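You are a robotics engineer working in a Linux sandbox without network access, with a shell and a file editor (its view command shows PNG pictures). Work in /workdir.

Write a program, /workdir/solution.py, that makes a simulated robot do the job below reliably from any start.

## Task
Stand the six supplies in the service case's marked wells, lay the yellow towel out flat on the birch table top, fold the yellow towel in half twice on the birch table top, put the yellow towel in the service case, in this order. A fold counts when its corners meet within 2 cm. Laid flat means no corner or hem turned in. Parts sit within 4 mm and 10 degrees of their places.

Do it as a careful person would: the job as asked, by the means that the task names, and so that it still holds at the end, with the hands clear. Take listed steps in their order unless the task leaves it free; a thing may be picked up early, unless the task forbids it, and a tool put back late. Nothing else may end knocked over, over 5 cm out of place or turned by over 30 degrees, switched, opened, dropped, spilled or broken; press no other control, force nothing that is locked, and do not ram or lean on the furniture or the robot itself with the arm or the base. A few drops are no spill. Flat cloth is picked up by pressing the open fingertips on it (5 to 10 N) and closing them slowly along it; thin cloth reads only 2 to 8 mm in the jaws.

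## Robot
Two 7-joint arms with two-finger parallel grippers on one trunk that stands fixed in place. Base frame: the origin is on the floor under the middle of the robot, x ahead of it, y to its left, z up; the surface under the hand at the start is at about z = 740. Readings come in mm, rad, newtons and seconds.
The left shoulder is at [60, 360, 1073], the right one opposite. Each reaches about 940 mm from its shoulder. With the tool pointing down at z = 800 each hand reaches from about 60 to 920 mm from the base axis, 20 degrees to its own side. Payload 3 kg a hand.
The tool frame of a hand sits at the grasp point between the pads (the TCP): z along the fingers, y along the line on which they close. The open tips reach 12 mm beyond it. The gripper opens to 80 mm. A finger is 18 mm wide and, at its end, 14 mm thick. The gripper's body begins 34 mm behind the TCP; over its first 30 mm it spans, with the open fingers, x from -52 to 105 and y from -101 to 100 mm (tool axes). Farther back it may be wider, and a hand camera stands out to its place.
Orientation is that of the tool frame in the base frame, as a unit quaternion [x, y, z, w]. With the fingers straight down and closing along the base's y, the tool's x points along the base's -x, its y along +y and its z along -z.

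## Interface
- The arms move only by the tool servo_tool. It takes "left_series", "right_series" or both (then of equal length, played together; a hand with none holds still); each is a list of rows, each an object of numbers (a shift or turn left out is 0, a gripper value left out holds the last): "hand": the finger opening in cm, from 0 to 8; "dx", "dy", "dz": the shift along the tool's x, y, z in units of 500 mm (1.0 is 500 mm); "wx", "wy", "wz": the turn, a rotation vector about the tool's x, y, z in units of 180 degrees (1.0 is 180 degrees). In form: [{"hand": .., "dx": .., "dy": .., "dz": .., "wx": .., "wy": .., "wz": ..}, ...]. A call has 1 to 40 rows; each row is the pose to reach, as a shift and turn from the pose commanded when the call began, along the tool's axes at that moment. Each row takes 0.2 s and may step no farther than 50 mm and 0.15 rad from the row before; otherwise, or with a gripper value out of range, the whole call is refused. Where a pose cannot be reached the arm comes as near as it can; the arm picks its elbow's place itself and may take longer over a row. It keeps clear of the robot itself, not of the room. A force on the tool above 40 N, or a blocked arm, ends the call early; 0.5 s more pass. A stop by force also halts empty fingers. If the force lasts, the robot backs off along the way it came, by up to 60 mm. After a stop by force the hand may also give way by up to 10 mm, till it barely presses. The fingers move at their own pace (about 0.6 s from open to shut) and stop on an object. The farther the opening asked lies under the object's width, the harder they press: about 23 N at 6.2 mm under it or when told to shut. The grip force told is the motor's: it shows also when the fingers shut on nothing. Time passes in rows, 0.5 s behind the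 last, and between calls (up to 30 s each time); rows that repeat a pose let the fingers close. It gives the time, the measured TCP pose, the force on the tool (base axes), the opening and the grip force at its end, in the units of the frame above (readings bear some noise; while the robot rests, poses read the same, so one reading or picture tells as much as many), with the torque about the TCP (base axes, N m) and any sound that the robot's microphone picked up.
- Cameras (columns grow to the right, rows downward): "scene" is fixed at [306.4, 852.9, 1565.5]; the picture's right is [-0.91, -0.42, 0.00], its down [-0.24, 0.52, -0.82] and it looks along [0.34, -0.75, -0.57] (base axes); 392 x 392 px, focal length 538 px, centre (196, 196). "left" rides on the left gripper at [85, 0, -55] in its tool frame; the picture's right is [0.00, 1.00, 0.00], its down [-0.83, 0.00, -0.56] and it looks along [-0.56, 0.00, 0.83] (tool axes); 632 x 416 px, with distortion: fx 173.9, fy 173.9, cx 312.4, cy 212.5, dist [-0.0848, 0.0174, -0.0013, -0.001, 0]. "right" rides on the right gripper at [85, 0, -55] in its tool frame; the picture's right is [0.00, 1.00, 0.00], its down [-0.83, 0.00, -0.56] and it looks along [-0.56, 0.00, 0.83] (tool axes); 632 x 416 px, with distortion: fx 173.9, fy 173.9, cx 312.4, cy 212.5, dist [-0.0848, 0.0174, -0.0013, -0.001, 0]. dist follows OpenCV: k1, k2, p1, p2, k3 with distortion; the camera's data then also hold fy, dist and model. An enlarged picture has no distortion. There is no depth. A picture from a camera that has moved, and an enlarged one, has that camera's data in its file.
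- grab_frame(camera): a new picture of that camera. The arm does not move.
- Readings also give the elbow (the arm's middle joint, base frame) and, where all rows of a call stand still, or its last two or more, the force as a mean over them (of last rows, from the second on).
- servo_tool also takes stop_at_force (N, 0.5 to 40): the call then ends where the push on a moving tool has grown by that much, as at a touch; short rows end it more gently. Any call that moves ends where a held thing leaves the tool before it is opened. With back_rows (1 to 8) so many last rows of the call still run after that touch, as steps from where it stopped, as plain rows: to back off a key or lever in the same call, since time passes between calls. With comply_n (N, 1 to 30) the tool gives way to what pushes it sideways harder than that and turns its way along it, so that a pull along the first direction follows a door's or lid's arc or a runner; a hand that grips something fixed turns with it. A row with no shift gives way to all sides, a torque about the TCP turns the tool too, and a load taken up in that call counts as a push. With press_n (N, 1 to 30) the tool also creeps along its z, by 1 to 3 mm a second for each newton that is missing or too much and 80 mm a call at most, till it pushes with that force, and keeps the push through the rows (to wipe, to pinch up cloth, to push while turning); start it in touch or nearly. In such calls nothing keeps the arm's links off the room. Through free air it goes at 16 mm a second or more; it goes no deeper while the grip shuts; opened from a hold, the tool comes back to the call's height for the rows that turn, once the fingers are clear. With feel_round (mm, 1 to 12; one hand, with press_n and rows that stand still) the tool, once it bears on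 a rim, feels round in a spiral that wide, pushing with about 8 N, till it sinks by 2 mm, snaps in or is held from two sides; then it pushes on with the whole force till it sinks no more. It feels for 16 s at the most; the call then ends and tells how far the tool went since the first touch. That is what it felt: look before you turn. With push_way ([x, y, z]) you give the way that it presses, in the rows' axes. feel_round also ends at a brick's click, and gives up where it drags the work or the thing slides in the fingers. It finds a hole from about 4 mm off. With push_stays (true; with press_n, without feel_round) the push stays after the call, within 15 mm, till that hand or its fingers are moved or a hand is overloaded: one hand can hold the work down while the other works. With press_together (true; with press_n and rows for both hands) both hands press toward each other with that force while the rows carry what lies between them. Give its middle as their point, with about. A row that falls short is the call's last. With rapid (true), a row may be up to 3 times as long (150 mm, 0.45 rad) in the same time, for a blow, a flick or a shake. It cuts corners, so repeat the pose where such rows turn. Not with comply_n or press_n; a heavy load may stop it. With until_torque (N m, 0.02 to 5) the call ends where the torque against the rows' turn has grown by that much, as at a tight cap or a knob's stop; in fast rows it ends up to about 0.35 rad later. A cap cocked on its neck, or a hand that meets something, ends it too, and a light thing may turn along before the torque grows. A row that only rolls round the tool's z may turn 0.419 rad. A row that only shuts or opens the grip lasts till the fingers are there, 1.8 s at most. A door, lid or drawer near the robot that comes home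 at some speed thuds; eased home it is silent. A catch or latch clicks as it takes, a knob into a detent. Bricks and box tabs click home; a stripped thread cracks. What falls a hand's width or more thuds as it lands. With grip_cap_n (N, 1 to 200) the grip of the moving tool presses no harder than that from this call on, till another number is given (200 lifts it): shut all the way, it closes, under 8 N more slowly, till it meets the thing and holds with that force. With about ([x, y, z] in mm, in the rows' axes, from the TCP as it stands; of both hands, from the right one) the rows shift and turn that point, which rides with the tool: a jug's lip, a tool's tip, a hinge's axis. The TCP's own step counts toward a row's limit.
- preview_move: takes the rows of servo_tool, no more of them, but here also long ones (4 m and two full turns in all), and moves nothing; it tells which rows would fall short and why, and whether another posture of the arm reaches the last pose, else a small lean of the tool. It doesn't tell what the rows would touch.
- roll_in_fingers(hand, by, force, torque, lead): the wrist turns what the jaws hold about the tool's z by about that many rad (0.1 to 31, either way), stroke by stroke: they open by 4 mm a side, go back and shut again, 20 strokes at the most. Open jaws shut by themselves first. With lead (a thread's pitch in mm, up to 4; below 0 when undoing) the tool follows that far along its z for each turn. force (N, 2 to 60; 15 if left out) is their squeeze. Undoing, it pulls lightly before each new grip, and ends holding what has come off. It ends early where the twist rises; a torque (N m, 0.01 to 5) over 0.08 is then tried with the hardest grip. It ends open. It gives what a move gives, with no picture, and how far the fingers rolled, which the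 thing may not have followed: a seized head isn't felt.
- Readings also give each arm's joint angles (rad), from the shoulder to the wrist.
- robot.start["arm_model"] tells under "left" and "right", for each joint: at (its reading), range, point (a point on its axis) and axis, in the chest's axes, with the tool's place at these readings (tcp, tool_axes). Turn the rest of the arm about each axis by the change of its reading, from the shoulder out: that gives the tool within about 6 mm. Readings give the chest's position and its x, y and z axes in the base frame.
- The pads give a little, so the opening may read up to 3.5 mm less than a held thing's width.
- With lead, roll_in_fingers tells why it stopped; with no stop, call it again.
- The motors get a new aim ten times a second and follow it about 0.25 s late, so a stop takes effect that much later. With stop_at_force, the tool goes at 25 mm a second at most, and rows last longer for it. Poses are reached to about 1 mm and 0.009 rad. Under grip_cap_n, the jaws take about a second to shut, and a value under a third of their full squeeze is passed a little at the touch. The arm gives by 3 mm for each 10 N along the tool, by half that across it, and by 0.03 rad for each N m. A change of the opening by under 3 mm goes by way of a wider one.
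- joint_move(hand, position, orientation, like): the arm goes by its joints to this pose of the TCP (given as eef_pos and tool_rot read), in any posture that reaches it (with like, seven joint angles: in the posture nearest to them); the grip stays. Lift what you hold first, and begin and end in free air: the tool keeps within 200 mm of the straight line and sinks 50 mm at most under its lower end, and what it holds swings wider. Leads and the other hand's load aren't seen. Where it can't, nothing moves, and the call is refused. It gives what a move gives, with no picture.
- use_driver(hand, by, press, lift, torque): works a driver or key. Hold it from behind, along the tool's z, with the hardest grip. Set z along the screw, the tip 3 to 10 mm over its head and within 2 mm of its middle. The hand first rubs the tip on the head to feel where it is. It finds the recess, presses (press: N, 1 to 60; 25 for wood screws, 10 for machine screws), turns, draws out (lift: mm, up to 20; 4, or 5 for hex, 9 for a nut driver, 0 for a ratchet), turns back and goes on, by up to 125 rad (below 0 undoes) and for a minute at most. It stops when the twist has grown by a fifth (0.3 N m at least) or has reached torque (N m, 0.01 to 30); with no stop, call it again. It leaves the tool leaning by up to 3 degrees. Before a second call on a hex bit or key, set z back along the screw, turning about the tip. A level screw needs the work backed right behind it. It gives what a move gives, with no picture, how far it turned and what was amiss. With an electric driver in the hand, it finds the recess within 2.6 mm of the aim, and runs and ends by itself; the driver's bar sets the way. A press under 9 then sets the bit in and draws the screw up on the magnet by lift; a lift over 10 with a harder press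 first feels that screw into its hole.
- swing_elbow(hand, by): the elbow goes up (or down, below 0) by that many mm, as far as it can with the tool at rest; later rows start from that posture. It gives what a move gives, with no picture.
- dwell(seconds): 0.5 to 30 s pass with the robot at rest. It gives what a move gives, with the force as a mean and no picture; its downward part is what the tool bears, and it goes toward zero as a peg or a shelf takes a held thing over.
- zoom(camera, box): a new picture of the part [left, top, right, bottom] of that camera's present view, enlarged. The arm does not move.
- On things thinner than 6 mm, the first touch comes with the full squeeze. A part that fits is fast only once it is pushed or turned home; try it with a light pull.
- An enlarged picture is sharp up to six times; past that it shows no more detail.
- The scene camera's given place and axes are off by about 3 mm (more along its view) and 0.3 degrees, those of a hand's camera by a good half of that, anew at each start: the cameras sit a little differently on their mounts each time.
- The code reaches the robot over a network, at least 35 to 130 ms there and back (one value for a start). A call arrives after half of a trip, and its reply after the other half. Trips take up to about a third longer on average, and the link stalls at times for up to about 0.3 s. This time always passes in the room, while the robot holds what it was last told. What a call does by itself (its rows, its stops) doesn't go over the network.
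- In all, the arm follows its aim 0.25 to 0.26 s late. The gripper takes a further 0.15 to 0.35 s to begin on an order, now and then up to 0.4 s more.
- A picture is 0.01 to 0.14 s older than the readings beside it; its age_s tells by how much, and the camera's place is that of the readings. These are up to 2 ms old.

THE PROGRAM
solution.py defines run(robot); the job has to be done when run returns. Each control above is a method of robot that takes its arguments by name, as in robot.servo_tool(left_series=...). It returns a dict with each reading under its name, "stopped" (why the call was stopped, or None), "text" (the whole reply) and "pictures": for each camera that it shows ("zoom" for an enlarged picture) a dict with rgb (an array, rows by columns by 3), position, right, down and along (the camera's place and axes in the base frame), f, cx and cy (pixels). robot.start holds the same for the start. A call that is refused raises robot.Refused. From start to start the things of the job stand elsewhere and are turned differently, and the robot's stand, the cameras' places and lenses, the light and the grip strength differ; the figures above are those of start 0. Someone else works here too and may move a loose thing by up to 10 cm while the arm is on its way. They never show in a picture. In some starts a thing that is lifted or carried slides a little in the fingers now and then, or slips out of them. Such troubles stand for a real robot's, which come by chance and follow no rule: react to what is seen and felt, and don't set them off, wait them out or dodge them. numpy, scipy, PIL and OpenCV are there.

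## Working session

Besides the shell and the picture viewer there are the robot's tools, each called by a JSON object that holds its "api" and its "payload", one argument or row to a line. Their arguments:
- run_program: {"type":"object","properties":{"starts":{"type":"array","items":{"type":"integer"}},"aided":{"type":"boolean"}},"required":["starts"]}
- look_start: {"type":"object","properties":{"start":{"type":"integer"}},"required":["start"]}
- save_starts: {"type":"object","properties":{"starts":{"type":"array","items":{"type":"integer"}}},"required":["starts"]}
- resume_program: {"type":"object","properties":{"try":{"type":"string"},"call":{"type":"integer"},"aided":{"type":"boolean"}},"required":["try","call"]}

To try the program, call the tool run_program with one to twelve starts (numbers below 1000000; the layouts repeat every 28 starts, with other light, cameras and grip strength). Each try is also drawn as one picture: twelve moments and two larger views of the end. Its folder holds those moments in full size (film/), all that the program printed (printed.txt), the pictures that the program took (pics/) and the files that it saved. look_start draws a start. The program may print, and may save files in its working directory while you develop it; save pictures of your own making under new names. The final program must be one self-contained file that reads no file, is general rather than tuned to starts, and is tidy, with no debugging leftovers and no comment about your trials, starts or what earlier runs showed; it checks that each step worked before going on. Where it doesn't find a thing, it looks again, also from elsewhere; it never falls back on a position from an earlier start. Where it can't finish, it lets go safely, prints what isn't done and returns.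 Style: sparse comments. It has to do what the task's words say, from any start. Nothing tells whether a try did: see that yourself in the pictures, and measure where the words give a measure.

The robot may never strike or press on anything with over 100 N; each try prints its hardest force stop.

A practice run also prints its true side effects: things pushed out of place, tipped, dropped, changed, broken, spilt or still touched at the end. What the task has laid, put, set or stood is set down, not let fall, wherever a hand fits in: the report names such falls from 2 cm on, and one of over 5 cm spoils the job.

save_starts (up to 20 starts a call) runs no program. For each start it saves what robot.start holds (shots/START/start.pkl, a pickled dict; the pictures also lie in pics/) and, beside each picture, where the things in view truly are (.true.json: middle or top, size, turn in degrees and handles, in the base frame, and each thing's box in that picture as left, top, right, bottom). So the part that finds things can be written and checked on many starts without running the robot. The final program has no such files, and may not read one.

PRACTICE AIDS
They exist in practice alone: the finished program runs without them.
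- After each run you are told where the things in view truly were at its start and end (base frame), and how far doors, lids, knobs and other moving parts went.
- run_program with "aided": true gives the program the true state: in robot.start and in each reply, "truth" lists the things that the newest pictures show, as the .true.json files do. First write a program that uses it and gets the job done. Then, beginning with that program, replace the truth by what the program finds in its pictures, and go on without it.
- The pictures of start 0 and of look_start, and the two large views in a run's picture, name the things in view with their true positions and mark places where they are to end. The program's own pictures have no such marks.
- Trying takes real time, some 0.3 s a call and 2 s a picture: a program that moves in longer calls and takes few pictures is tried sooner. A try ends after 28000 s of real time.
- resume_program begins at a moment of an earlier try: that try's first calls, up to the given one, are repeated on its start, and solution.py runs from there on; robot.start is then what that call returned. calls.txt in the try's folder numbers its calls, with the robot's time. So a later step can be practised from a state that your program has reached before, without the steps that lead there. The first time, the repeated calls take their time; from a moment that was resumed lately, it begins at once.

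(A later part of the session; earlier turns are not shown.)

```bash
cd /workdir && ls && cat mk.sh && wc -l src/*
```

```text
acts.py
build.py
cal.py
clean.py
crop.py
curl.py
ed.py
f.sh
f2.py
f3.py
fk.py
last.sh
lay.py
log.txt
lp.py
mk.sh
mont.py
p_.py
pics
reach.py
rk.py
runs
shots
sl.sh
solution.py
src
src_083
src_099
src_100
src_116
src_119
src_124
src_129
src_136
st.py
start0
summ.py
t.py
t1.py
t2.py
t_air.py
t_ruck.py
t_sup.py
t_sup2.py
tl.sh
tl2.sh
top.py
tq.sh
trail.py
ts.sh
v
w.sh
wl.py
zl.sh
zs.py
zz.py
cd /workdir; cat src/a_motion.py src/b_vision.py src/c_find.py src/d_supplies.py src/e_outline.py src/f_towel.py src/g_fold.py src/h_main.py src/dbg.py src/cal.py src/$1.py > solution.py; python3 -c "import ast;ast.parse(open('solution.py').read())"
   225 src/a_motion.py
   127 src/b_vision.py
    74 src/base0.py
   159 src/c_find.py
     1 src/cal.py
   343 src/d_supplies.py
   103 src/dbg.py
    10 src/e0.py
    35 src/e1.py
     6 src/e10.py
     8 src/e11.py
    15 src/e12.py
    19 src/e13.py
    21 src/e14.py
    19 src/e15.py
    25 src/e16.py
    15 src/e17.py
    20 src/e18.py
    18 src/e19.py
    26 src/e2.py
     3 src/e20.py
    23 src/e21.py
    21 src/e22.py
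    38 src/e23.py
    45 src/e24.py
    23 src/e25.py
    34 src/e26.py
    25 src/e27.py
    41 src/e28.py
    23 src/e29.py
    36 src/e3.py
     5 src/e30.py
     6 src/e31.py
    31 src/e32.py
    18 src/e33.py
    13 src/e34.py
    13 src/e35.py
    12 src/e36.py
    20 src/e37.py
    20 src/e38.py
    12 src/e39.py
    19 src/e4.py
    13 src/e5.py
    34 src/e6.py
    16 src/e7.py
    14 src/e8.py
    20 src/e9.py
    97 src/e_outline.py
   403 src/f_towel.py
   205 src/g_fold.py
    44 src/h_main.py
  2596 total
```

```bash
cd /workdir && cat src/h_main* src/g_fold*
```

```text
def calibrate(rig, eyes):
    waiting = HANDS
    for x, y in ((350, 200), (380, 130), (350, 330), (420, 450)):
        spots = {h: vec(x, y * SIDE[h], TABLE + 110) for h in waiting}
        rig.path({h: rig.arc(h, p, ori(0, -10), 80) + [(p, None, None)] for h, p in spots.items()})
        waiting = [h for h in waiting if not eyes.calibrate(h)]
        if not waiting:
            break


def clear_hands(rig):
    """Sets down what a hand still holds, then takes both hands out of the way."""
    for hand in HANDS:
        if rig.gap(hand) > 0.7 and rig.squeeze(hand) > 5:
            rig.move(hand, vec(rig.at(hand)[:2], CLOTH + 10), step=5, stop_at_force=4)
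            rig.move(hand, gap=rig.gap(hand) + 12)
    for hand in HANDS:
        rig.park(hand)


def run(robot):
    rig = Rig(robot)
    eyes = Eyes(rig)
    undone = ["standing the supplies in their wells", "laying the towel flat, folding it twice and putting it in the case"]
    try:
        calibrate(rig, eyes)
        supplies = Supplies(rig, eyes)
        supplies.locate_case()
        supplies.stow()
        del undone[0]
        towel = Folder(rig, eyes, supplies.case, supplies.obstacles(None))
        for attempt in range(6):
            if towel.fold(layered=attempt > 0):
                supplies.stow()
                towel.case, towel.obstacles = supplies.case, supplies.obstacles(None)
                if towel.pack():
                    break
        else:
            raise Failed("the towel did not stay neatly folded")
        print("Done: the supplies stand in their wells and the folded towel lies in the case.")
    except (Failed, robot.Refused) as trouble:
        print(f"Not done: {'; '.join(undone)} ({trouble}).")
    clear_hands(rig)
def strip(outline):
    """The middle of the halved towel, the heading from its hems to its fold, and its width."""
    spine, hems = outline.side(vec(1, 0)).tip, outline.side(vec(-1, 0)).tip
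    return (spine + hems) / 2, heading(spine - hems), norm(spine - hems)


class Folder(Towel):
    def straddle(self, poses):
        """Brings the open hands down to their poses, one after the other."""
        for hand in sorted(HANDS, key=lambda h: poses[h][0][0] + 40 * SIDE[h]):
            p, r, gap = poses[hand]
            if norm(self.rig.at(hand) - p) > 70:
                self.hover(hand, p + 60 * UP + 25 * r[:, 0], r, gap)
                self.rig.move(hand, p + 45 * UP, r, gap)
            self.rig.move(hand, p, r, gap, step=20)
        return all(norm(self.rig.at(h) - poses[h][0]) < 5 for h in HANDS)

    def comb(self, end, y, leans=(0, 0)):
        """Lifts the ridge and draws the hanging halves in over the table's edge, so that their hems trail."""
        centre, half, turn = self.span()

        def pose(x, z, tilt=0):
            return bar(vec(self.edge + x, y), CLOTH + z, half, 0, tilt, leans=leans)

        log(' grip', [self.rig.gap(h) for h in HANDS], wrists(self.rig)); rel(self.rig)
        self.where = vec(self.edge + end - 55, y)
        return (self.holds() and self.both(bar(centre, CLOTH + 190, half, turn, leans=leans), step=20)
                and self.both(bar(vec(self.edge + 160, centre[1]), CLOTH + 190, half, leans=leans), pose(160, 190),
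                              pose(-40, 180, -28), step=25, turn=0.1, hold=5)
                and self.both(pose(-40, 78, -28), pose(84, 36, -15), pose(end, 6), step=12) and self.holds())

    def halve(self, outline):
        """Pinches up both ends of the middle line and lets the halves hang from it."""
        rig, sides = self.rig, {h: outline.side(vec(0, SIDE[h])) for h in HANDS}
        if not self.straddle({h: (vec(s.tip + 16 * s.inward, CLOTH + 6), ori(heading(s.inward)), 48) for h, s in sides.items()}):
            return False
        for force in (6, 7, 9):
            empty = [h for h in HANDS if not self.grips(h)]
            if empty and all(self.descend(h, vec(rig.aim[h][0][:2], CLOTH), rig.aim[h][1], 48) for h in empty if force > 6):
                self.pinch(empty, 48, force)
        if not self.comb(172, 0):
            return False
        return self.both(*[{h: (rig.aim[h][0] + by, None, 22) for h in HANDS}
                           for by in ((0, 0, 0), (0, 0, 0), (34, 0, 3), (34, 0, 60))], step=10)

    def line_up(self, outline, place, line):
        """Slides the folded towel there under the open fingertips, and turns its fold to face this heading."""
        rig = self.rig
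        rig.park("left")
        self.hover("right", vec(outline.middle, CLOTH + 40), ori(heading(-outline.side(vec(1, 0)).inward)), 80)
        rig.move("right", vec(outline.middle, CLOTH + 6), step=15)
        if self.bear(right=5):
            rig.move("right", vec(place, rig.aim["right"][0][2]), ori(line), step=6, turn=0.03)
        self.where = rig.at("right")[:2]

    def gather(self, last, **forces):
        """Slides the cloth under the fingertips till the opening is this."""
        rig = self.rig
        for ease in np.linspace(1, 0.6, 8):
            count = max(int(abs(rig.gap(h) - last) / 3.9) for h in forces) + 1
            if self.bear(**{h: force * ease for h, force in forces.items()}):
                gaps = {h: vec(np.linspace(rig.gap(h), last, count)[1:], last, last) for h in forces}
                if not rig.play({h: [(*rig.aim[h], gap) for gap in gaps[h]] for h in forces}):
                    return True
        return False

    def recess(self, hems, line):
        """How far the table shows behind the line of the hems, each millimetre up to 40 mm either side of their middle."""
        view = self.eyes.look("right", vec(hems, TABLE), 70)
        cloth = view.read(np.float32(yellow(view)), lifted(Frame(hems, line)(grid(vec(15, 0), 40, 1)), TABLE)) > 0.5
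        log('  notch', *(cloth.argmax(0)[16:65:6] - 25))
        return cloth.argmax(0) - 25

    def ruck(self, hems, line):
        """The fingertips slide in between the two hems and arch the lower one, which would otherwise stay lying."""
        rig, level = self.rig, TABLE + TIP + 3
        rig.park("left")
        self.hover("right", vec(hems, CLOTH + 24), ori(line), 45)
        for _ in range(4):
            # Short moves hold the height best.
            for back, above in ((22, 20), (22, 4), (21, 0), (17, 0), (13, 0), (7, 0), (0.5, 0)):
                rig.move("right", vec(hems - back * toward(line), level + above), ori(line), 45, step=2 + above, hold=1)
                log('  level', rig.at('right')[2])
            too_low = self.recess(hems, line)[22:59].mean() > 6.5
            if not too_low:
                self.gather(29, right=6)
            rig.shift("right", 22 * UP, step=4, hold=2)
            bare = self.recess(hems, line)
            if not too_low and bare[34:47].max() > np.median(bare) + 5:
                return True
            hems, level = hems + np.clip(np.median(bare), 0, 8) * toward(line), level + (0.8 if too_low else -0.5)
        return False

    def take_ridge(self, middle, line, width):
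        """Pinches up both ends of the middle line, and lets it down again if the lower hem has not come along."""
        def pose(z, *gaps):
            poses = bar(middle, CLOTH + z, width / 2 - 14, line - 90, leans=(7, 6))
            return {h: (*poses[h][:2], gap) for h, gap in itertools.zip_longest(HANDS, gaps)}

        rig, hems = self.rig, middle - width / 2 * toward(line)
        arch = 12 if self.ruck(hems, line) else 30
        if not self.straddle(pose(5, 45, 33)):
            return False
        rel(rig, wrists(rig)); closeup(rig)
        if self.gather(16, left=4.5, right=7):
            rel(rig); closeup(rig)
            rig.go({h: (rig.aim[h][0] + 0.25 * rig.force(h)[2] * UP, None, 0) for h in HANDS}, hold=5)
            closeup(rig)
            self.both(pose(30), step=4, hold=3)
            log(' ridge', [rig.gap(h) for h in HANDS]); rel(rig)
            if all(1.5 < rig.gap(h) < 11 for h in HANDS) and self.recess(hems, line)[30:51].max() > arch:
                return True
        self.both(pose(3), pose(3, 14, 14), step=3, hold=3)
        self.gather(48, left=4.5, right=7)
        return False

    def pull_flat(self, middle, line):
        """Slides the strip's halves apart, which takes the ridge out again."""
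        start, end = (bar(middle, CLOTH + 5, half, line, gap=80) for half in (120, 136))
        self.release(48)
        if self.straddle(start) and self.bear(left=5, right=5):
            self.rig.go({h: (vec(p[:2], self.rig.aim[h][0][2]), None, None) for h, (p, _, _) in end.items()}, step=2, hold=2)

    def quarter(self, outline):
        for _ in range(6):
            middle, line, width = strip(outline)
            # At this slant the wrists stay clear of each other.
            place, slant = vec(self.edge + 130, 65), 20
            log('  strip', (middle - place).round(1), round(line, 1))
            if norm(middle - place) > 25 or abs(line - slant) > 8:
                self.line_up(outline, place, slant)
            elif self.take_ridge(middle, line, width):
                return self.comb(200, 45, (8, 2))
            else:
                self.pull_flat(middle, line)
            self.release(24)
            outline = self.overview()
            if not self.folded(outline, 317, 14, 0.92):
                break
        return False

    def take_folded(self, outline, depth):
        """Where both folds meet, one fingertip pins the cloth; the other, flush with the table, pushes all layers up to it."""
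        rig, spine = self.rig, outline.side(vec(1, 0))
        line = heading(spine.inward)
        tip, r = spine.tip + (spine.worth / 2 - 17) * toward(line - 90), ori(line + 90, 0, -2.8)
        sweep = [(vec(tip + (depth - gap / 2) * spine.inward, CLOTH + 6), r, gap) for gap in np.arange(0, depth + 13, 3.6)[::-1]]
        rig.park("right")
        self.hover("left", sweep[0][0] + 50 * UP, *sweep[0][1:])
        rig.move("left", *sweep[0], step=15)
        if not self.bear(left=6):
            return False
        sunk = (rig.aim["left"][0] - sweep[0][0])[2]
        stopped = rig.play({"left": [(p + sunk * UP, r, gap) for p, r, gap in sweep + sweep[-1:] * 3]})
        state(self.rig, ' taken', 'left'); closeup(self.rig, ['left'])
        return not stopped and 2.5 < rig.gap("left") < 20

    def draw_in(self):
        """Draws the towel slantwise over the case's near wall, which keeps it square, and lets its corner down."""
        rig, way, line = self.rig, [], self.case.yaw + 23
        leans = [ori(line - 90, lean) for lean in (-16, -8, 0, 10, 20)]
        r = next((r for r in leans if in_reach("left", vec(self.case(50, 12), RIM), r)), leans[-1])
        for back, z in ((222, 58), (135, 58), (65, 50), (0, 24)):
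            p = vec(self.case(50, 12) - back * toward(line), FLOOR + z)
            while clearance(p, r, 26, self.obstacles) < 5:
                p += UP
            way.append((p, r, None))
        self.where = self.case(0, -43)
        if not rig.path({"left": way}, step=8):
            state(rig, ' in', 'left')
            rig.play({"left": [(p + (gap / 2 - 4) * vec(toward(line), 0), r, gap) for gap in (8, 12, 16, 20, 24, 24, 24)]})

    def folded(self, outline, length, slack, fill):
        """Layers that do not meet make the outline too large or leave gaps at its corners."""
        size, lenience = outline.size(), ramp(self.rig.lateness(), 0.6, 0.9)
        log(' folded?', size.round(1), round(outline.area / size.prod(), 3), pairs(self.rig))
        return (abs(size - [159, length]) < slack + 4 * lenience).all() and outline.area > (fill - 0.03 * lenience) * size.prod()

    def fold(self, layered):
        """Spreads the towel and folds it twice; False if a fold went wrong."""
        outline = self.spread(layered)
        self.tail = vec(-1.5, -1.5)
        for step, length, slack, fill in ((self.halve, 317, 12, 0.93), (self.quarter, 159, 9, 0.949)):
            done = step(outline)
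            self.release(24)
            outline = self.overview()
            if not (self.folded(outline, length, slack, fill) and done):
                return False
        return True

    def pack(self):
        place = self.case(-220, -138)
        for depth in (42, 42, 42, 45, 48, 52, 56):
            outline = self.overview()
            local = self.case.local(outline.points)
            if not self.folded(outline, 159, 14, 0.885):
                break
            if local[:, 0].max() > -104:
                return abs(local - [0, -43]).max() < 113
            if norm(outline.middle - place) > 14:
                self.line_up(outline, place, self.case.yaw)
            elif self.take_folded(outline, depth):
                self.draw_in()
            self.release(24)
        return False
```

```bash
cd /workdir && cat src/f_towel.py
```

```text
CLOTH = TABLE + TIP + 1.7
Pinch = namedtuple("Pinch", "place axes opening swing")
Hem = namedtuple("Hem", "holds way turn along")


def bar(centre, z, half, turn=0.0, tilt=0.0, gap=None, yaws=(90, 90), leans=(0, 0)):
    """Both hands on a line that is turned from the y axis; yaws and leans point their fingers toward each other."""
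    swing = Rot.from_rotvec(-np.radians(tilt) * vec(toward(turn + 90), 0)).as_matrix()
    return {h: (vec(centre + SIDE[h] * half * toward(turn + 90), z), swing @ ori(turn - SIDE[h] * yaw, lean), gap)
            for h, yaw, lean in zip(HANDS, yaws, leans)}


def uncramped(poses):
    """Moves each hand out to where its elbow has room to bend."""
    outward = {h: vec(pose[0][:2] - SHOULDER[h][:2], 0) for h, pose in poses.items()}
    return {h: (p + max(315 - norm(outward[h]), 0) * unit(outward[h]), r, gap) for h, (p, r, gap) in poses.items()}


def table_edge(eyes):
    """How far ahead the light table top begins."""
    view = eyes.look_from("right", vec(420, -100, TABLE + 380), 0, vec(300, -100, TABLE), 180)
    places = grid(vec(300, -100), 150, 2)
    light = np.median(view.read(np.float32(view.rgb[..., 0]), lifted(places, TABLE)), 1)
    return places[np.gradient(light).argmax(), 0, 0]


class Towel:
    def __init__(self, rig, eyes, case, obstacles):
        self.rig, self.eyes, self.case, self.obstacles = rig, eyes, case, obstacles
        self.edge, y = table_edge(eyes), case(0, -338)[1]
        log('edge', self.edge, case(-375, 0)[0])
        self.zone = vec(max(492 - 45 * ramp(-y, 290, 390), self.edge + 195), y)
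        self.where = case(-30, -330)
        self.swing = dict.fromkeys(HANDS, 0)
        self.tail = toward(125)
        self.tried = []
        self.dice = np.random.default_rng(0)

    def overview(self):
        for spot in [self.where, self.zone] + [self.case(p) for p in ((-230, -100), (0, -60), (120, -330), (-230, 200))]:
            for _ in range(3):
                hand = "left" if spot[1] > 100 else "right"
                eye = vec(max(spot[0], 380), spot[1], TABLE + 400)
                outline = Outline(self.eyes.look_from(hand, eye, 0, vec(spot, TABLE), 280))
                if outline.area < 6000:
                    break
                moved, spot = norm(outline.middle - spot), outline.middle
                if outline.whole and moved + outline.radius < 220:
                    self.where = spot
                    outline = Outline(self.eyes.look(hand, vec(spot, TABLE), outline.radius + 15))
                    note(self.rig, outline)
                    return outline
        raise Failed("the towel was not found")

    def both(self, *poses, **options):
        self.rig.path({h: [pose[h] for pose in poses] for h in HANDS}, **options)
        return all(norm(self.rig.at(h) - poses[-1][h][0]) < 12 for h in HANDS)

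    def grips(self, hand):
        return 0.7 < self.rig.gap(hand) < 25

    def holds(self):
        return all(self.grips(h) for h in HANDS)

    def span(self):
        left, right = self.rig.aim["left"][0], self.rig.aim["right"][0]
        return (left + right)[:2] / 2, norm(left - right) / 2, wrap(heading(left - right) - 90)

    def press(self, hands, force, gap=None, hold=0):
        down = (-UP @ self.rig.aim[hands[0]][1]).tolist()
        options = {"push_way": down} if len(hands) == 1 and down[2] < 0.99 else {}
        return self.rig.go({h: (None, None, gap) for h in hands}, hold=hold, press_n=force, **options)

    def touch(self, hands, force, gap=None):
        return not self.press(hands, force, gap, hold=4) or self.bear(gap, **dict.fromkeys(hands, force))

    def bear(self, gap=None, **forces):
        """Sinks the fingertips in short steps till each hand rests on the cloth with about its force."""
        rig = self.rig
        for _ in range(10):
            missing = {h: force - rig.force(h)[2] for h, force in forces.items()}
            if max(map(abs, missing.values())) < 1.2:
                break
            rig.go({h: (rig.aim[h][0] - np.clip(0.36 * m, -3, 3) * UP, None, gap) for h, m in missing.items()}, hold=2)
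        log('  bear', [(float(rig.at(h)[2]), float(rig.force(h)[2])) for h in forces])
        return all(rig.force(h)[2] > force / 3 and rig.at(h)[2] < CLOTH + 25 for h, force in forces.items())

    def descend(self, hand, p, r, opening):
        self.rig.path({hand: [(None, None, opening), (p + 50 * UP, r, opening), (p + 7 * UP, r, opening)]}, step=25)
        return norm(self.rig.at(hand) - p - 7 * UP) < 8

    def pinch(self, hands, opening, force):
        # Near its shoulder an arm is too stiff to come down quickly.
        if any(norm(self.rig.at(h)[:2] - SHOULDER[h][:2]) < 370 for h in hands):
            self.bear(**dict.fromkeys(hands, force))
        for _ in range(3):
            if self.touch(hands, force, opening) and not self.press(hands, force, 0):
                for h in hands: log(' pinch', h, force, angles(self.rig.aim[h][1]).round(), self.rig.at(h).round(), self.rig.gap(h))
                return all(self.grips(h) for h in hands)
        return False

    def graze(self, hand, pose):
        """Shuts the fingers ever lower over the cloth till they catch its top layer."""
        for z in (11, 8.5, 6, 4, 2):
            self.rig.path({hand: [(pose.place + 22 * UP, pose.axes, None), (None, None, pose.opening),
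                                  (pose.place + z * UP, None, None)]}, step=15, hold=1)
            self.rig.move(hand, gap=0)
            if self.grips(hand):
                log(' pinch', hand, f'0.{z:02.0f}', [], self.rig.gap(hand))
                return True
        return False

    def fits(self, hand, p, r, gap):
        return (p[0] > self.edge + 45 and in_reach(hand, p, r) and in_reach(hand, p + 110 * UP, r)
                and clearance(p, r, gap, self.obstacles) > 4)

    def in_case(self, p):
        return (abs(self.case.local(p)) < [100, 145]).all()

    def hover(self, hand, p, r, gap):
        """Goes to a pose over the towel, high enough to pass the supplies."""
        self.rig.travel(hand, p, r, gap, height=CLOTH + (100 if self.case.local(self.rig.at(hand))[1] < -150 else 130))

    def corner_pose(self, hand, hold, layered=False):
        """Where and how a hand can pinch behind a corner, and how far it is swung from the corner's line; or None."""
        line, (depths, opening) = heading(hold.inward), ((78, 66, 90, 48), 44) if layered else ((36, 46, 58), 56)
        options = itertools.product(depths, (0, 22, -22, 45, -45), (0, 10, -10, 19, -20, -30))
        for depth, swing, lean in sorted(options, key=lambda o: 4 * o[0] + abs(o[1]) + abs(o[2])):
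            spot = hold.tip + depth * hold.inward - 17 * np.sin(np.radians(2 * swing)) * toward(line + 90)
            p = vec(spot, CLOTH + abs(lean) / 9 + 9 * self.in_case(spot))
            if self.fits(hand, p, ori(line + swing, lean), opening):
                return Pinch(p, ori(line + swing, lean), opening, swing)
        return None

    def hem_pose(self, hand, hold, along, outline):
        """At a square corner, a pinch whose ridge runs along the hem leaves the towel its full width."""
        across = toward(heading(along) + 90)
        across = across * np.sign(across @ hold.inward)
        run, depth = ((outline.points - hold.tip) @ np.c_[along, across]).T
        rim = [run[abs(depth - d) < 4].min(initial=99) for d in (10, 39, 68)]
        for lean in (0, 10, 19, -12, -24) if max(rim) < 32 else ():
            p = vec(hold.tip + 39 * across + max(rim[0] + 14, rim[1] + 12, rim[2] + 4) * along, CLOTH + abs(lean) / 9)
            if self.fits(hand, p, ori(heading(along), lean), 48):
                return Pinch(p, ori(heading(along), lean), 48, None)
        return None

    def take(self, hand, hold, outline, along, forces=(6, 8, 10), layered=False):
        """Looks at a corner again from close by and pinches it; with no force, only its top layer."""
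        def plan():
            return (along is not None and self.hem_pose(hand, hold, outline.hem(hold.tip, along), outline)
                    or self.corner_pose(hand, hold, layered))

        pose = plan()
        for force in forces if pose else ():
            self.hover(hand, pose.place + 110 * UP, pose.axes, 80)
            outline = Outline(self.eyes.look(hand, vec(hold.tip, TABLE), 125))
            outline.points = outline.points[norm(outline.points - hold.tip) < 95]
            if len(outline.points) < 60:
                break
            before, hold = hold, outline.farthest(-hold.inward)
            log('  seen', hold.tip.round(), off(self.rig, hold.tip))
            pose = (plan() if force < 10 else self.corner_pose(hand, hold)) or norm(hold.tip - before.tip) < 8 and pose
            if not pose or not self.descend(hand, pose.place + 15 * UP * (not force), pose.axes, pose.opening):
                break
            self.swing[hand] = pose.swing
            if self.pinch([hand], pose.opening, force) if force else self.graze(hand, pose):
                return True
        return False

    def release(self, opening):
        """Opens the hands, but only low over the table."""
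        rig = self.rig
        aloft = [h for h in HANDS if self.grips(h) and rig.at(h)[2] > CLOTH + 45]
        if aloft:
            inward = vec(self.edge + 150 - np.mean([rig.at(h)[0] for h in aloft]), 0, 0)
            spots = {h: rig.aim[h][0] + inward for h in aloft}
            rig.path({h: [(p, ori(angles(rig.aim[h][1])[0], 7), None), (vec(p[:2], CLOTH + 20), None, None)]
                      for h, p in spots.items()}, step=20)
        low = [h for h in HANDS if rig.at(h)[2] < CLOTH + 100]
        if low:
            rig.go({h: (None, None, max(opening, rig.gap(h))) for h in low}, hold=1)
            rig.go({h: (rig.aim[h][0] + 50 * UP, None, None) for h in low}, step=20)
        if len(low) == 2 and self.span()[1] < 125:
            apart = vec(20 * toward(self.span()[2] + 90) + [0, 70], 0)
            rig.go({h: (rig.aim[h][0] + SIDE[h] * apart + 90 * UP, None, None) for h in low})

    def trail(self, hand, x):
        """Lifts the towel till it hangs clear of the case, then lets it down along the front of the table."""
        rig, side, shoulder = self.rig, SIDE[hand], SHOULDER[hand][:2]
        start, r = rig.at(hand)[:2], ori(self.swing[hand] / 2 - 80 * side, 15)
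        aloft = vec(shoulder + np.clip(norm(start - shoulder) - 40, 400, 650) * unit(start - shoulder), CLOTH + 440)
        rig.path({hand: [(vec(start, CLOTH + 110), None, None), (aloft, ori(angles(rig.aim[hand][1])[0]), None)]}, step=22)
        rig.path({hand: rig.arc(hand, vec(x - 20, np.clip(aloft[1], -100, 100), aloft[2]), r)}, step=28)
        rig.path({hand: rig.arc(hand, vec(x - 25, -255 * side, CLOTH + 390), r)}, step=22, hold=6)
        rig.move(hand, vec(x, 240 * side, CLOTH + 15), r, step=25)

    def draw_out(self, outline, layered):
        """One hand trails the towel by a corner; the other takes its far end and is returned."""
        rig, x, middle = self.rig, self.edge + 180, outline.points.mean(0)
        options = [(c.worth + (c.tip @ self.tail + norm(c.tip - middle)) / 55 + self.dice.normal(0, 0.15), (hand, c))
                   for hand in HANDS for c in outline.corners() if self.corner_pose(hand, c, layered)]
        if not options:
            raise Failed("the towel lies out of reach")
        first, hold = first_choice(options)[1]
        second, side = OTHER[first], SIDE[first]
        rig.park(second)
        if not self.take(first, hold, outline, None, (0, 4, 8, 10), layered):
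            self.tail = toward(heading(self.tail) + 110)
            return None
        self.trail(first, x)
        eye, spot = vec(x, -190 * side, TABLE + 380), vec(x, -110 * side, TABLE)
        outline = Outline(self.eyes.look_from(second, eye, 0, spot, 200, alone=False))
        note(rig, outline)
        self.where, self.tail = vec(x, 80 * side), vec(0, -side)
        hold = outline.point(self.tail)
        # A short trail means that the towel is still doubled.
        ready = self.grips(first) and outline.area > 3000 and norm(hold.tip - rig.at(first)[:2]) > 296
        return second if ready and self.take(second, hold, outline, toward(heading(hold.inward) + 42 * side)) else None

    def take_heap(self, outline, layered):
        """Held by opposite corners, the towel is trailed as a triangle; one hand then changes over to its tip."""
        rig, keeper = self.rig, self.draw_out(outline, layered)
        if not keeper:
            return None
        free = OTHER[keeper]
        side = SIDE[free]
        yaws = [125 if self.swing[h] is None else 90 for h in HANDS]
        half = self.tauten(vec(self.edge + 160, 55 * side), 125, 200, yaws)
        if not self.holds() or half < 150:
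            return -1 if self.holds() else None
        course = [(-22, 260, -35), (-22, 90, -30), (85, 70, -20), (215, 25, 0)]
        poses = [bar(vec(self.edge + x, 55 * side), CLOTH + z, half - 10, 0, tilt, yaws=yaws) for x, z, tilt in course]
        if not (self.both(poses[0], step=20, hold=4) and self.both(*poses[1:], step=18)):
            return None
        rig.move(free, gap=62, hold=1)
        leaning = ori(angles(rig.aim[keeper][1])[0], 14)
        rig.go({free: (rig.aim[free][0] + 70 * UP, None, None), keeper: (None, leaning, None)}, step=20)
        eye, spot = vec(self.edge + 80, 200 * side, TABLE + 330), vec(self.edge + 120, 40 * side, TABLE)
        self.where, self.tail = vec(self.edge + 180, 55 * side), np.zeros(2)
        for last in (False, True):
            outline = Outline(self.eyes.look_from(free, eye, -45 * side, spot, 180, alone=False))
            note(rig, outline)
            hold = outline.point(unit([-1, -0.25 * side]))
            overhang = self.edge + 32 - hold.tip[0]
            if last or overhang < 0:
                break
            rig.shift(keeper, vec(0, -side * min(40 + 1.8 * overhang, 150), 0), step=15)
        ready = self.grips(keeper) and outline.area > 3000
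        return -1 if ready and self.take(free, hold, outline, unit(rig.at(keeper)[:2] - hold.tip), (3.5, 6, 10)) else None

    def best_hem(self, outline):
        """The side that is most like a whole hem, and not one that has just been tried."""
        corners, options, nearly_flat = outline.vertices(), [], outline.area > 0.95 * TOWEL ** 2
        for a, b in zip(corners, corners[1:] + corners[:1]):
            length, along = norm(a.tip - b.tip), unit(b.tip - a.tip)
            worth = np.clip([a.worth, b.worth], 0, 0.7).sum() - max(abs(length - TOWEL) - 8, 0) / 40
            for way, holds in ((-1, {"left": a, "right": b}), (1, {"left": b, "right": a})):
                turn = wrap(heading(holds["left"].tip - holds["right"].tip) - 90)
                if -108 < turn < 38 and 215 < length < 340 and all(self.corner_pose(h, holds[h]) for h in HANDS):
                    bonus = 0.5 * (way > 0 if worth > 1.1 else turn < -55) + 1.3 * (way > 0 and nearly_flat)
                    bonus -= (1 + nearly_flat) * sum(along @ t > 0.8 for t in self.tried)
                    if not all(self.hem_pose(h, holds[h], toward(turn - 90 * SIDE[h]), outline) for h in HANDS):
                        bonus -= 0.6 * (worth > 1.1) + 1.4 * nearly_flat
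                    options.append((worth + bonus + self.dice.normal(0, 0.05), Hem(holds, way, turn, along)))
        log('  options', [(round(float(o[0]), 1), o[1][1], round(o[1][2])) for o in options])
        return first_choice(options)

    def take_hem(self, outline, holds, way, turn, along):
        log(' hem', way, round(turn), round(norm(holds['left'].tip - holds['right'].tip)))
        first, second = HANDS if turn > 15 else HANDS[::-1]
        self.tried.append(along)
        self.rig.park(second)
        if not self.take(first, holds[first], outline, toward(turn - 90 * SIDE[first])):
            return None
        p, r = self.rig.aim[first]
        if angles(r)[1] < -5:
            for slack in (0, 20, 40, 60):
                pose = p + vec(slack * toward(turn - 90 * SIDE[first]), 8), ori(angles(r)[0])
                if in_reach(first, *pose) and clearance(*pose, 0, self.obstacles) > 3:
                    self.rig.move(first, *pose, step=12)
                    break
        return way if self.take(second, holds[second], outline, toward(turn - 90 * SIDE[second])) else None

    def tauten(self, home, least, most, yaws=(90, 90)):
        """Lifts the towel to hang over home and draws the hands apart till it pulls; gives half their distance."""
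        centre, half, turn = self.span()
        half = np.clip(half - 15, least, most - 28)
        self.both(uncramped({h: (vec(self.rig.at(h)[:2], CLOTH + 85), None, None) for h in HANDS}), step=20)
        self.both(*[uncramped(bar(centre + t * (home - centre), CLOTH + 85 + 235 * t ** 1.3, half, (1 - t) * turn, yaws=yaws))
                    for t in (0.3, 0.6, 1)], step=30, hold=3)
        self.both(bar(home, CLOTH + 320, most, yaws=yaws), step=1.5, stop_at_force=3)
        log(' taut', round(2 * self.span()[1]), self.rig.gap('left'), self.rig.gap('right'), list(self.swing.values())); rel(self.rig)
        return max(self.span()[1] - 2, least)

    def lay(self, way):
        """Trails the towel by a taut hem, toward the robot (-1) or in over the table's edge (1)."""
        middle, y = self.zone
        half = self.tauten(vec(430, max(y, -300)), 108, 158)
        if not self.holds():
            return
        gathered = [h for h in HANDS if self.swing[h] is not None]
        yaws = [90 + ramp(half, 95, 125) * np.clip(40 * way - SIDE[h] * self.swing[h], -55, 55) if h in gathered else 90
                for h in HANDS]

        def pose(x, z, tilt, aside=0, lean=6 * ramp(-y * way, 300, 380)):
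            return bar(vec(x, y + aside + 0.7 * max(146 - half, 0)), CLOTH + z, half, 0, tilt, yaws=yaws, leans=(lean, 0))

        def reached(limit, *rest):
            places = np.linspace(limit, 450, 50)
            return next((x for x in places if all(in_reach(h, *p[:2]) for h, p in pose(x, *rest).items())), places[-1])

        end = reached(middle + 117 * way, 50, -7 * way)
        if way < 0:
            lean, drop = 22 * ramp(-y, 150, 330), 290 if gathered else 262
            start = reached(self.edge + 550, drop, 35, -20, lean)
            course = [(start - 30, 310, 35, -20, lean), (start, drop, 35, -20, lean), (start - 100, drop - 40, 30, -20, lean)]
        else:
            start, aside = self.edge - 18, max(-340 - y, 0)
            course = [(start, 320, -35, aside), (start, 190, -35, aside), (start + 70, 180, -30), (start + 160, 170, -25)]
        if (self.both(pose(*course[0]), step=20, hold=4)
                and self.both(*[pose(*c) for c in course[1:]], pose(end - 38 * way, 42, 22 * way), step=16, hold=2)
                and self.both(pose(end - 48 * way, 14, 20 * way), pose(end - 52 * way, 6, -7 * way), step=6)):
            self.land(way, pose(end, 0, 0))
            self.where, self.tail, self.tried = vec(end - 117 * way, y), np.zeros(2), [vec(0, way)]

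    def land(self, way, level):
        """The leading fingers open with the strip beyond the ridge and pull out the slack; then all four iron the ridge."""
        rig = self.rig
        self.touch(HANDS, 5)
        self.touch(HANDS, 5, 52)
        for _ in range(3):
            if not rig.go({h: (vec(p[:2] + [0, 5 * SIDE[h]], rig.aim[h][0][2]), None, None) for h, (p, _, _) in level.items()},
                          step=6, press_n=3):
                break
        rig.go({h: (vec(rig.aim[h][0][:2], CLOTH + 1), level[h][1], None) for h in HANDS}, turn=0.04)
        self.touch(HANDS, 5)
        self.touch(HANDS, 5, 76)

    def smooth(self, tip, inward):
        """One fingertip pins the cloth while the other sweeps outward from it, which turns out a curled corner or hem."""
        rig, pin = self.rig, tip + 70 * inward
        for span, lean, hand, flip in itertools.product((80, 68, 56), (0, -15, 15, -28), HANDS[::-1], (1, -1)):
            r = ori(heading(inward) - 90 * flip, lean, -1.2 * flip)
            stroke = [(vec(pin - (gap / 2 + 7) * inward, CLOTH + abs(lean) / 9), r, gap) for gap in range(8, span + 1, 6)]
            if all(self.fits(hand, *pose) for pose in (stroke[0], stroke[-1])):
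                rig.park(OTHER[hand])
                self.hover(hand, stroke[0][0] + 25 * UP, r, 8)
                rig.move(hand, stroke[0][0] + 3 * UP, r, step=12)
                self.bear(**{hand: 5})
                sunk = (rig.aim[hand][0] - stroke[0][0])[2]
                rig.play({hand: [(p + (sunk + 0.008 * gap) * UP, r, gap) for p, r, gap in stroke + stroke[-1:] * 2]})
                log('  smooth', hand, lean, span, off(rig, tip), round(sunk, 1), rig.force(hand), rig.last[hand + '_moment'])
                rig.shift(hand, 30 * UP, step=15)
                return

    def curls(self, outline):
        """How high each corner stands up from the table, from its shift when seen from elsewhere."""
        view = self.eyes.look_from("right", vec(outline.middle + [0, 220], TABLE + 400), 0, vec(outline.middle, TABLE), 200)
        tips = np.array([c.tip for c in Outline(view).vertices()])
        heights = [2 * (c.tip - tips[norm(tips - c.tip).argmin()])[1] for c in outline.vertices()]
        log('  curls', [(off(self.rig, c.tip), round(z)) for c, z in zip(outline.vertices(), heights)])
        return np.array(heights)

    def lay_anew(self, outline, layered, turn_over):
        share, (worth, hem) = outline.area / TOWEL ** 2, self.best_hem(outline)
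        hopeful = hem and (worth > -0.6 if share > 0.7 else share > 0.52 and worth > 0.6 and hem.way < 0)
        way = self.take_hem(outline, *hem) if hopeful else self.take_heap(outline, layered)
        if way:
            self.lay(-way if turn_over else way)
        self.release(62)

    def spread(self, layered):
        """Lays the towel out again and again till it lies flat; gives its outline."""
        smoothed, misses, tucks, crosswise = False, int(layered) * 2 - 1, 0, [vec(0, 1), vec(0, -1)]
        for turn in itertools.count():
            outline = self.overview()
            share, corners, lenience = outline.area / TOWEL ** 2, outline.vertices(), min(turn, 12) / 2
            faults = [c for c in corners if c.worth < (0.33 if smoothed else 0.5)] + list(outline.dents())
            log('  worth', [(off(self.rig, c.tip), round(float(c.worth), 1)) for c in corners], len(faults), round(outline.narrowest(0)), round(outline.narrowest(28)))
            square = len(corners) == 4 and outline.narrowest(0) > 300 and outline.narrowest(28) > 309 - lenience
            if square and share > 0.975 and not faults:
                heights = self.curls(outline).clip(0)
                near_left, near_right, far_right, _ = np.roll(heights, -np.argmax([c.tip @ [-1, 1] for c in corners]))
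                # Curled corners would prop the folded towel open, least so at the far left: a quarter turn moves them on.
                if near_left + 0.6 * far_right + 0.3 * near_right > 10 + lenience:
                    self.tried = crosswise * 2
                else:
                    faults = [] if smoothed else list(itertools.compress(corners, heights > 17))
                    if not faults:
                        return outline
            smoothed = bool(faults) and share > 0.92 and not smoothed
            if smoothed:
                for tip, inward, _ in faults:
                    self.smooth(tip, inward)
                continue
            if self.rig.lateness() > 1:
                raise Failed("the time ran out")
            tucked = bool(faults) and share > 0.985
            if tucked:
                # A tip that stays turned under has to trail over the table's edge, as near corners do, or else come on top.
                self.tried = crosswise * 2 if faults[0].tip[0] > outline.middle[0] else []
            tucks, misses = tucks + tucked, misses + 1 if share < 0.45 or not turn else 0
            self.lay_anew(outline, misses % 3 == 2, tucked and tucks % 5 == 0)
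```

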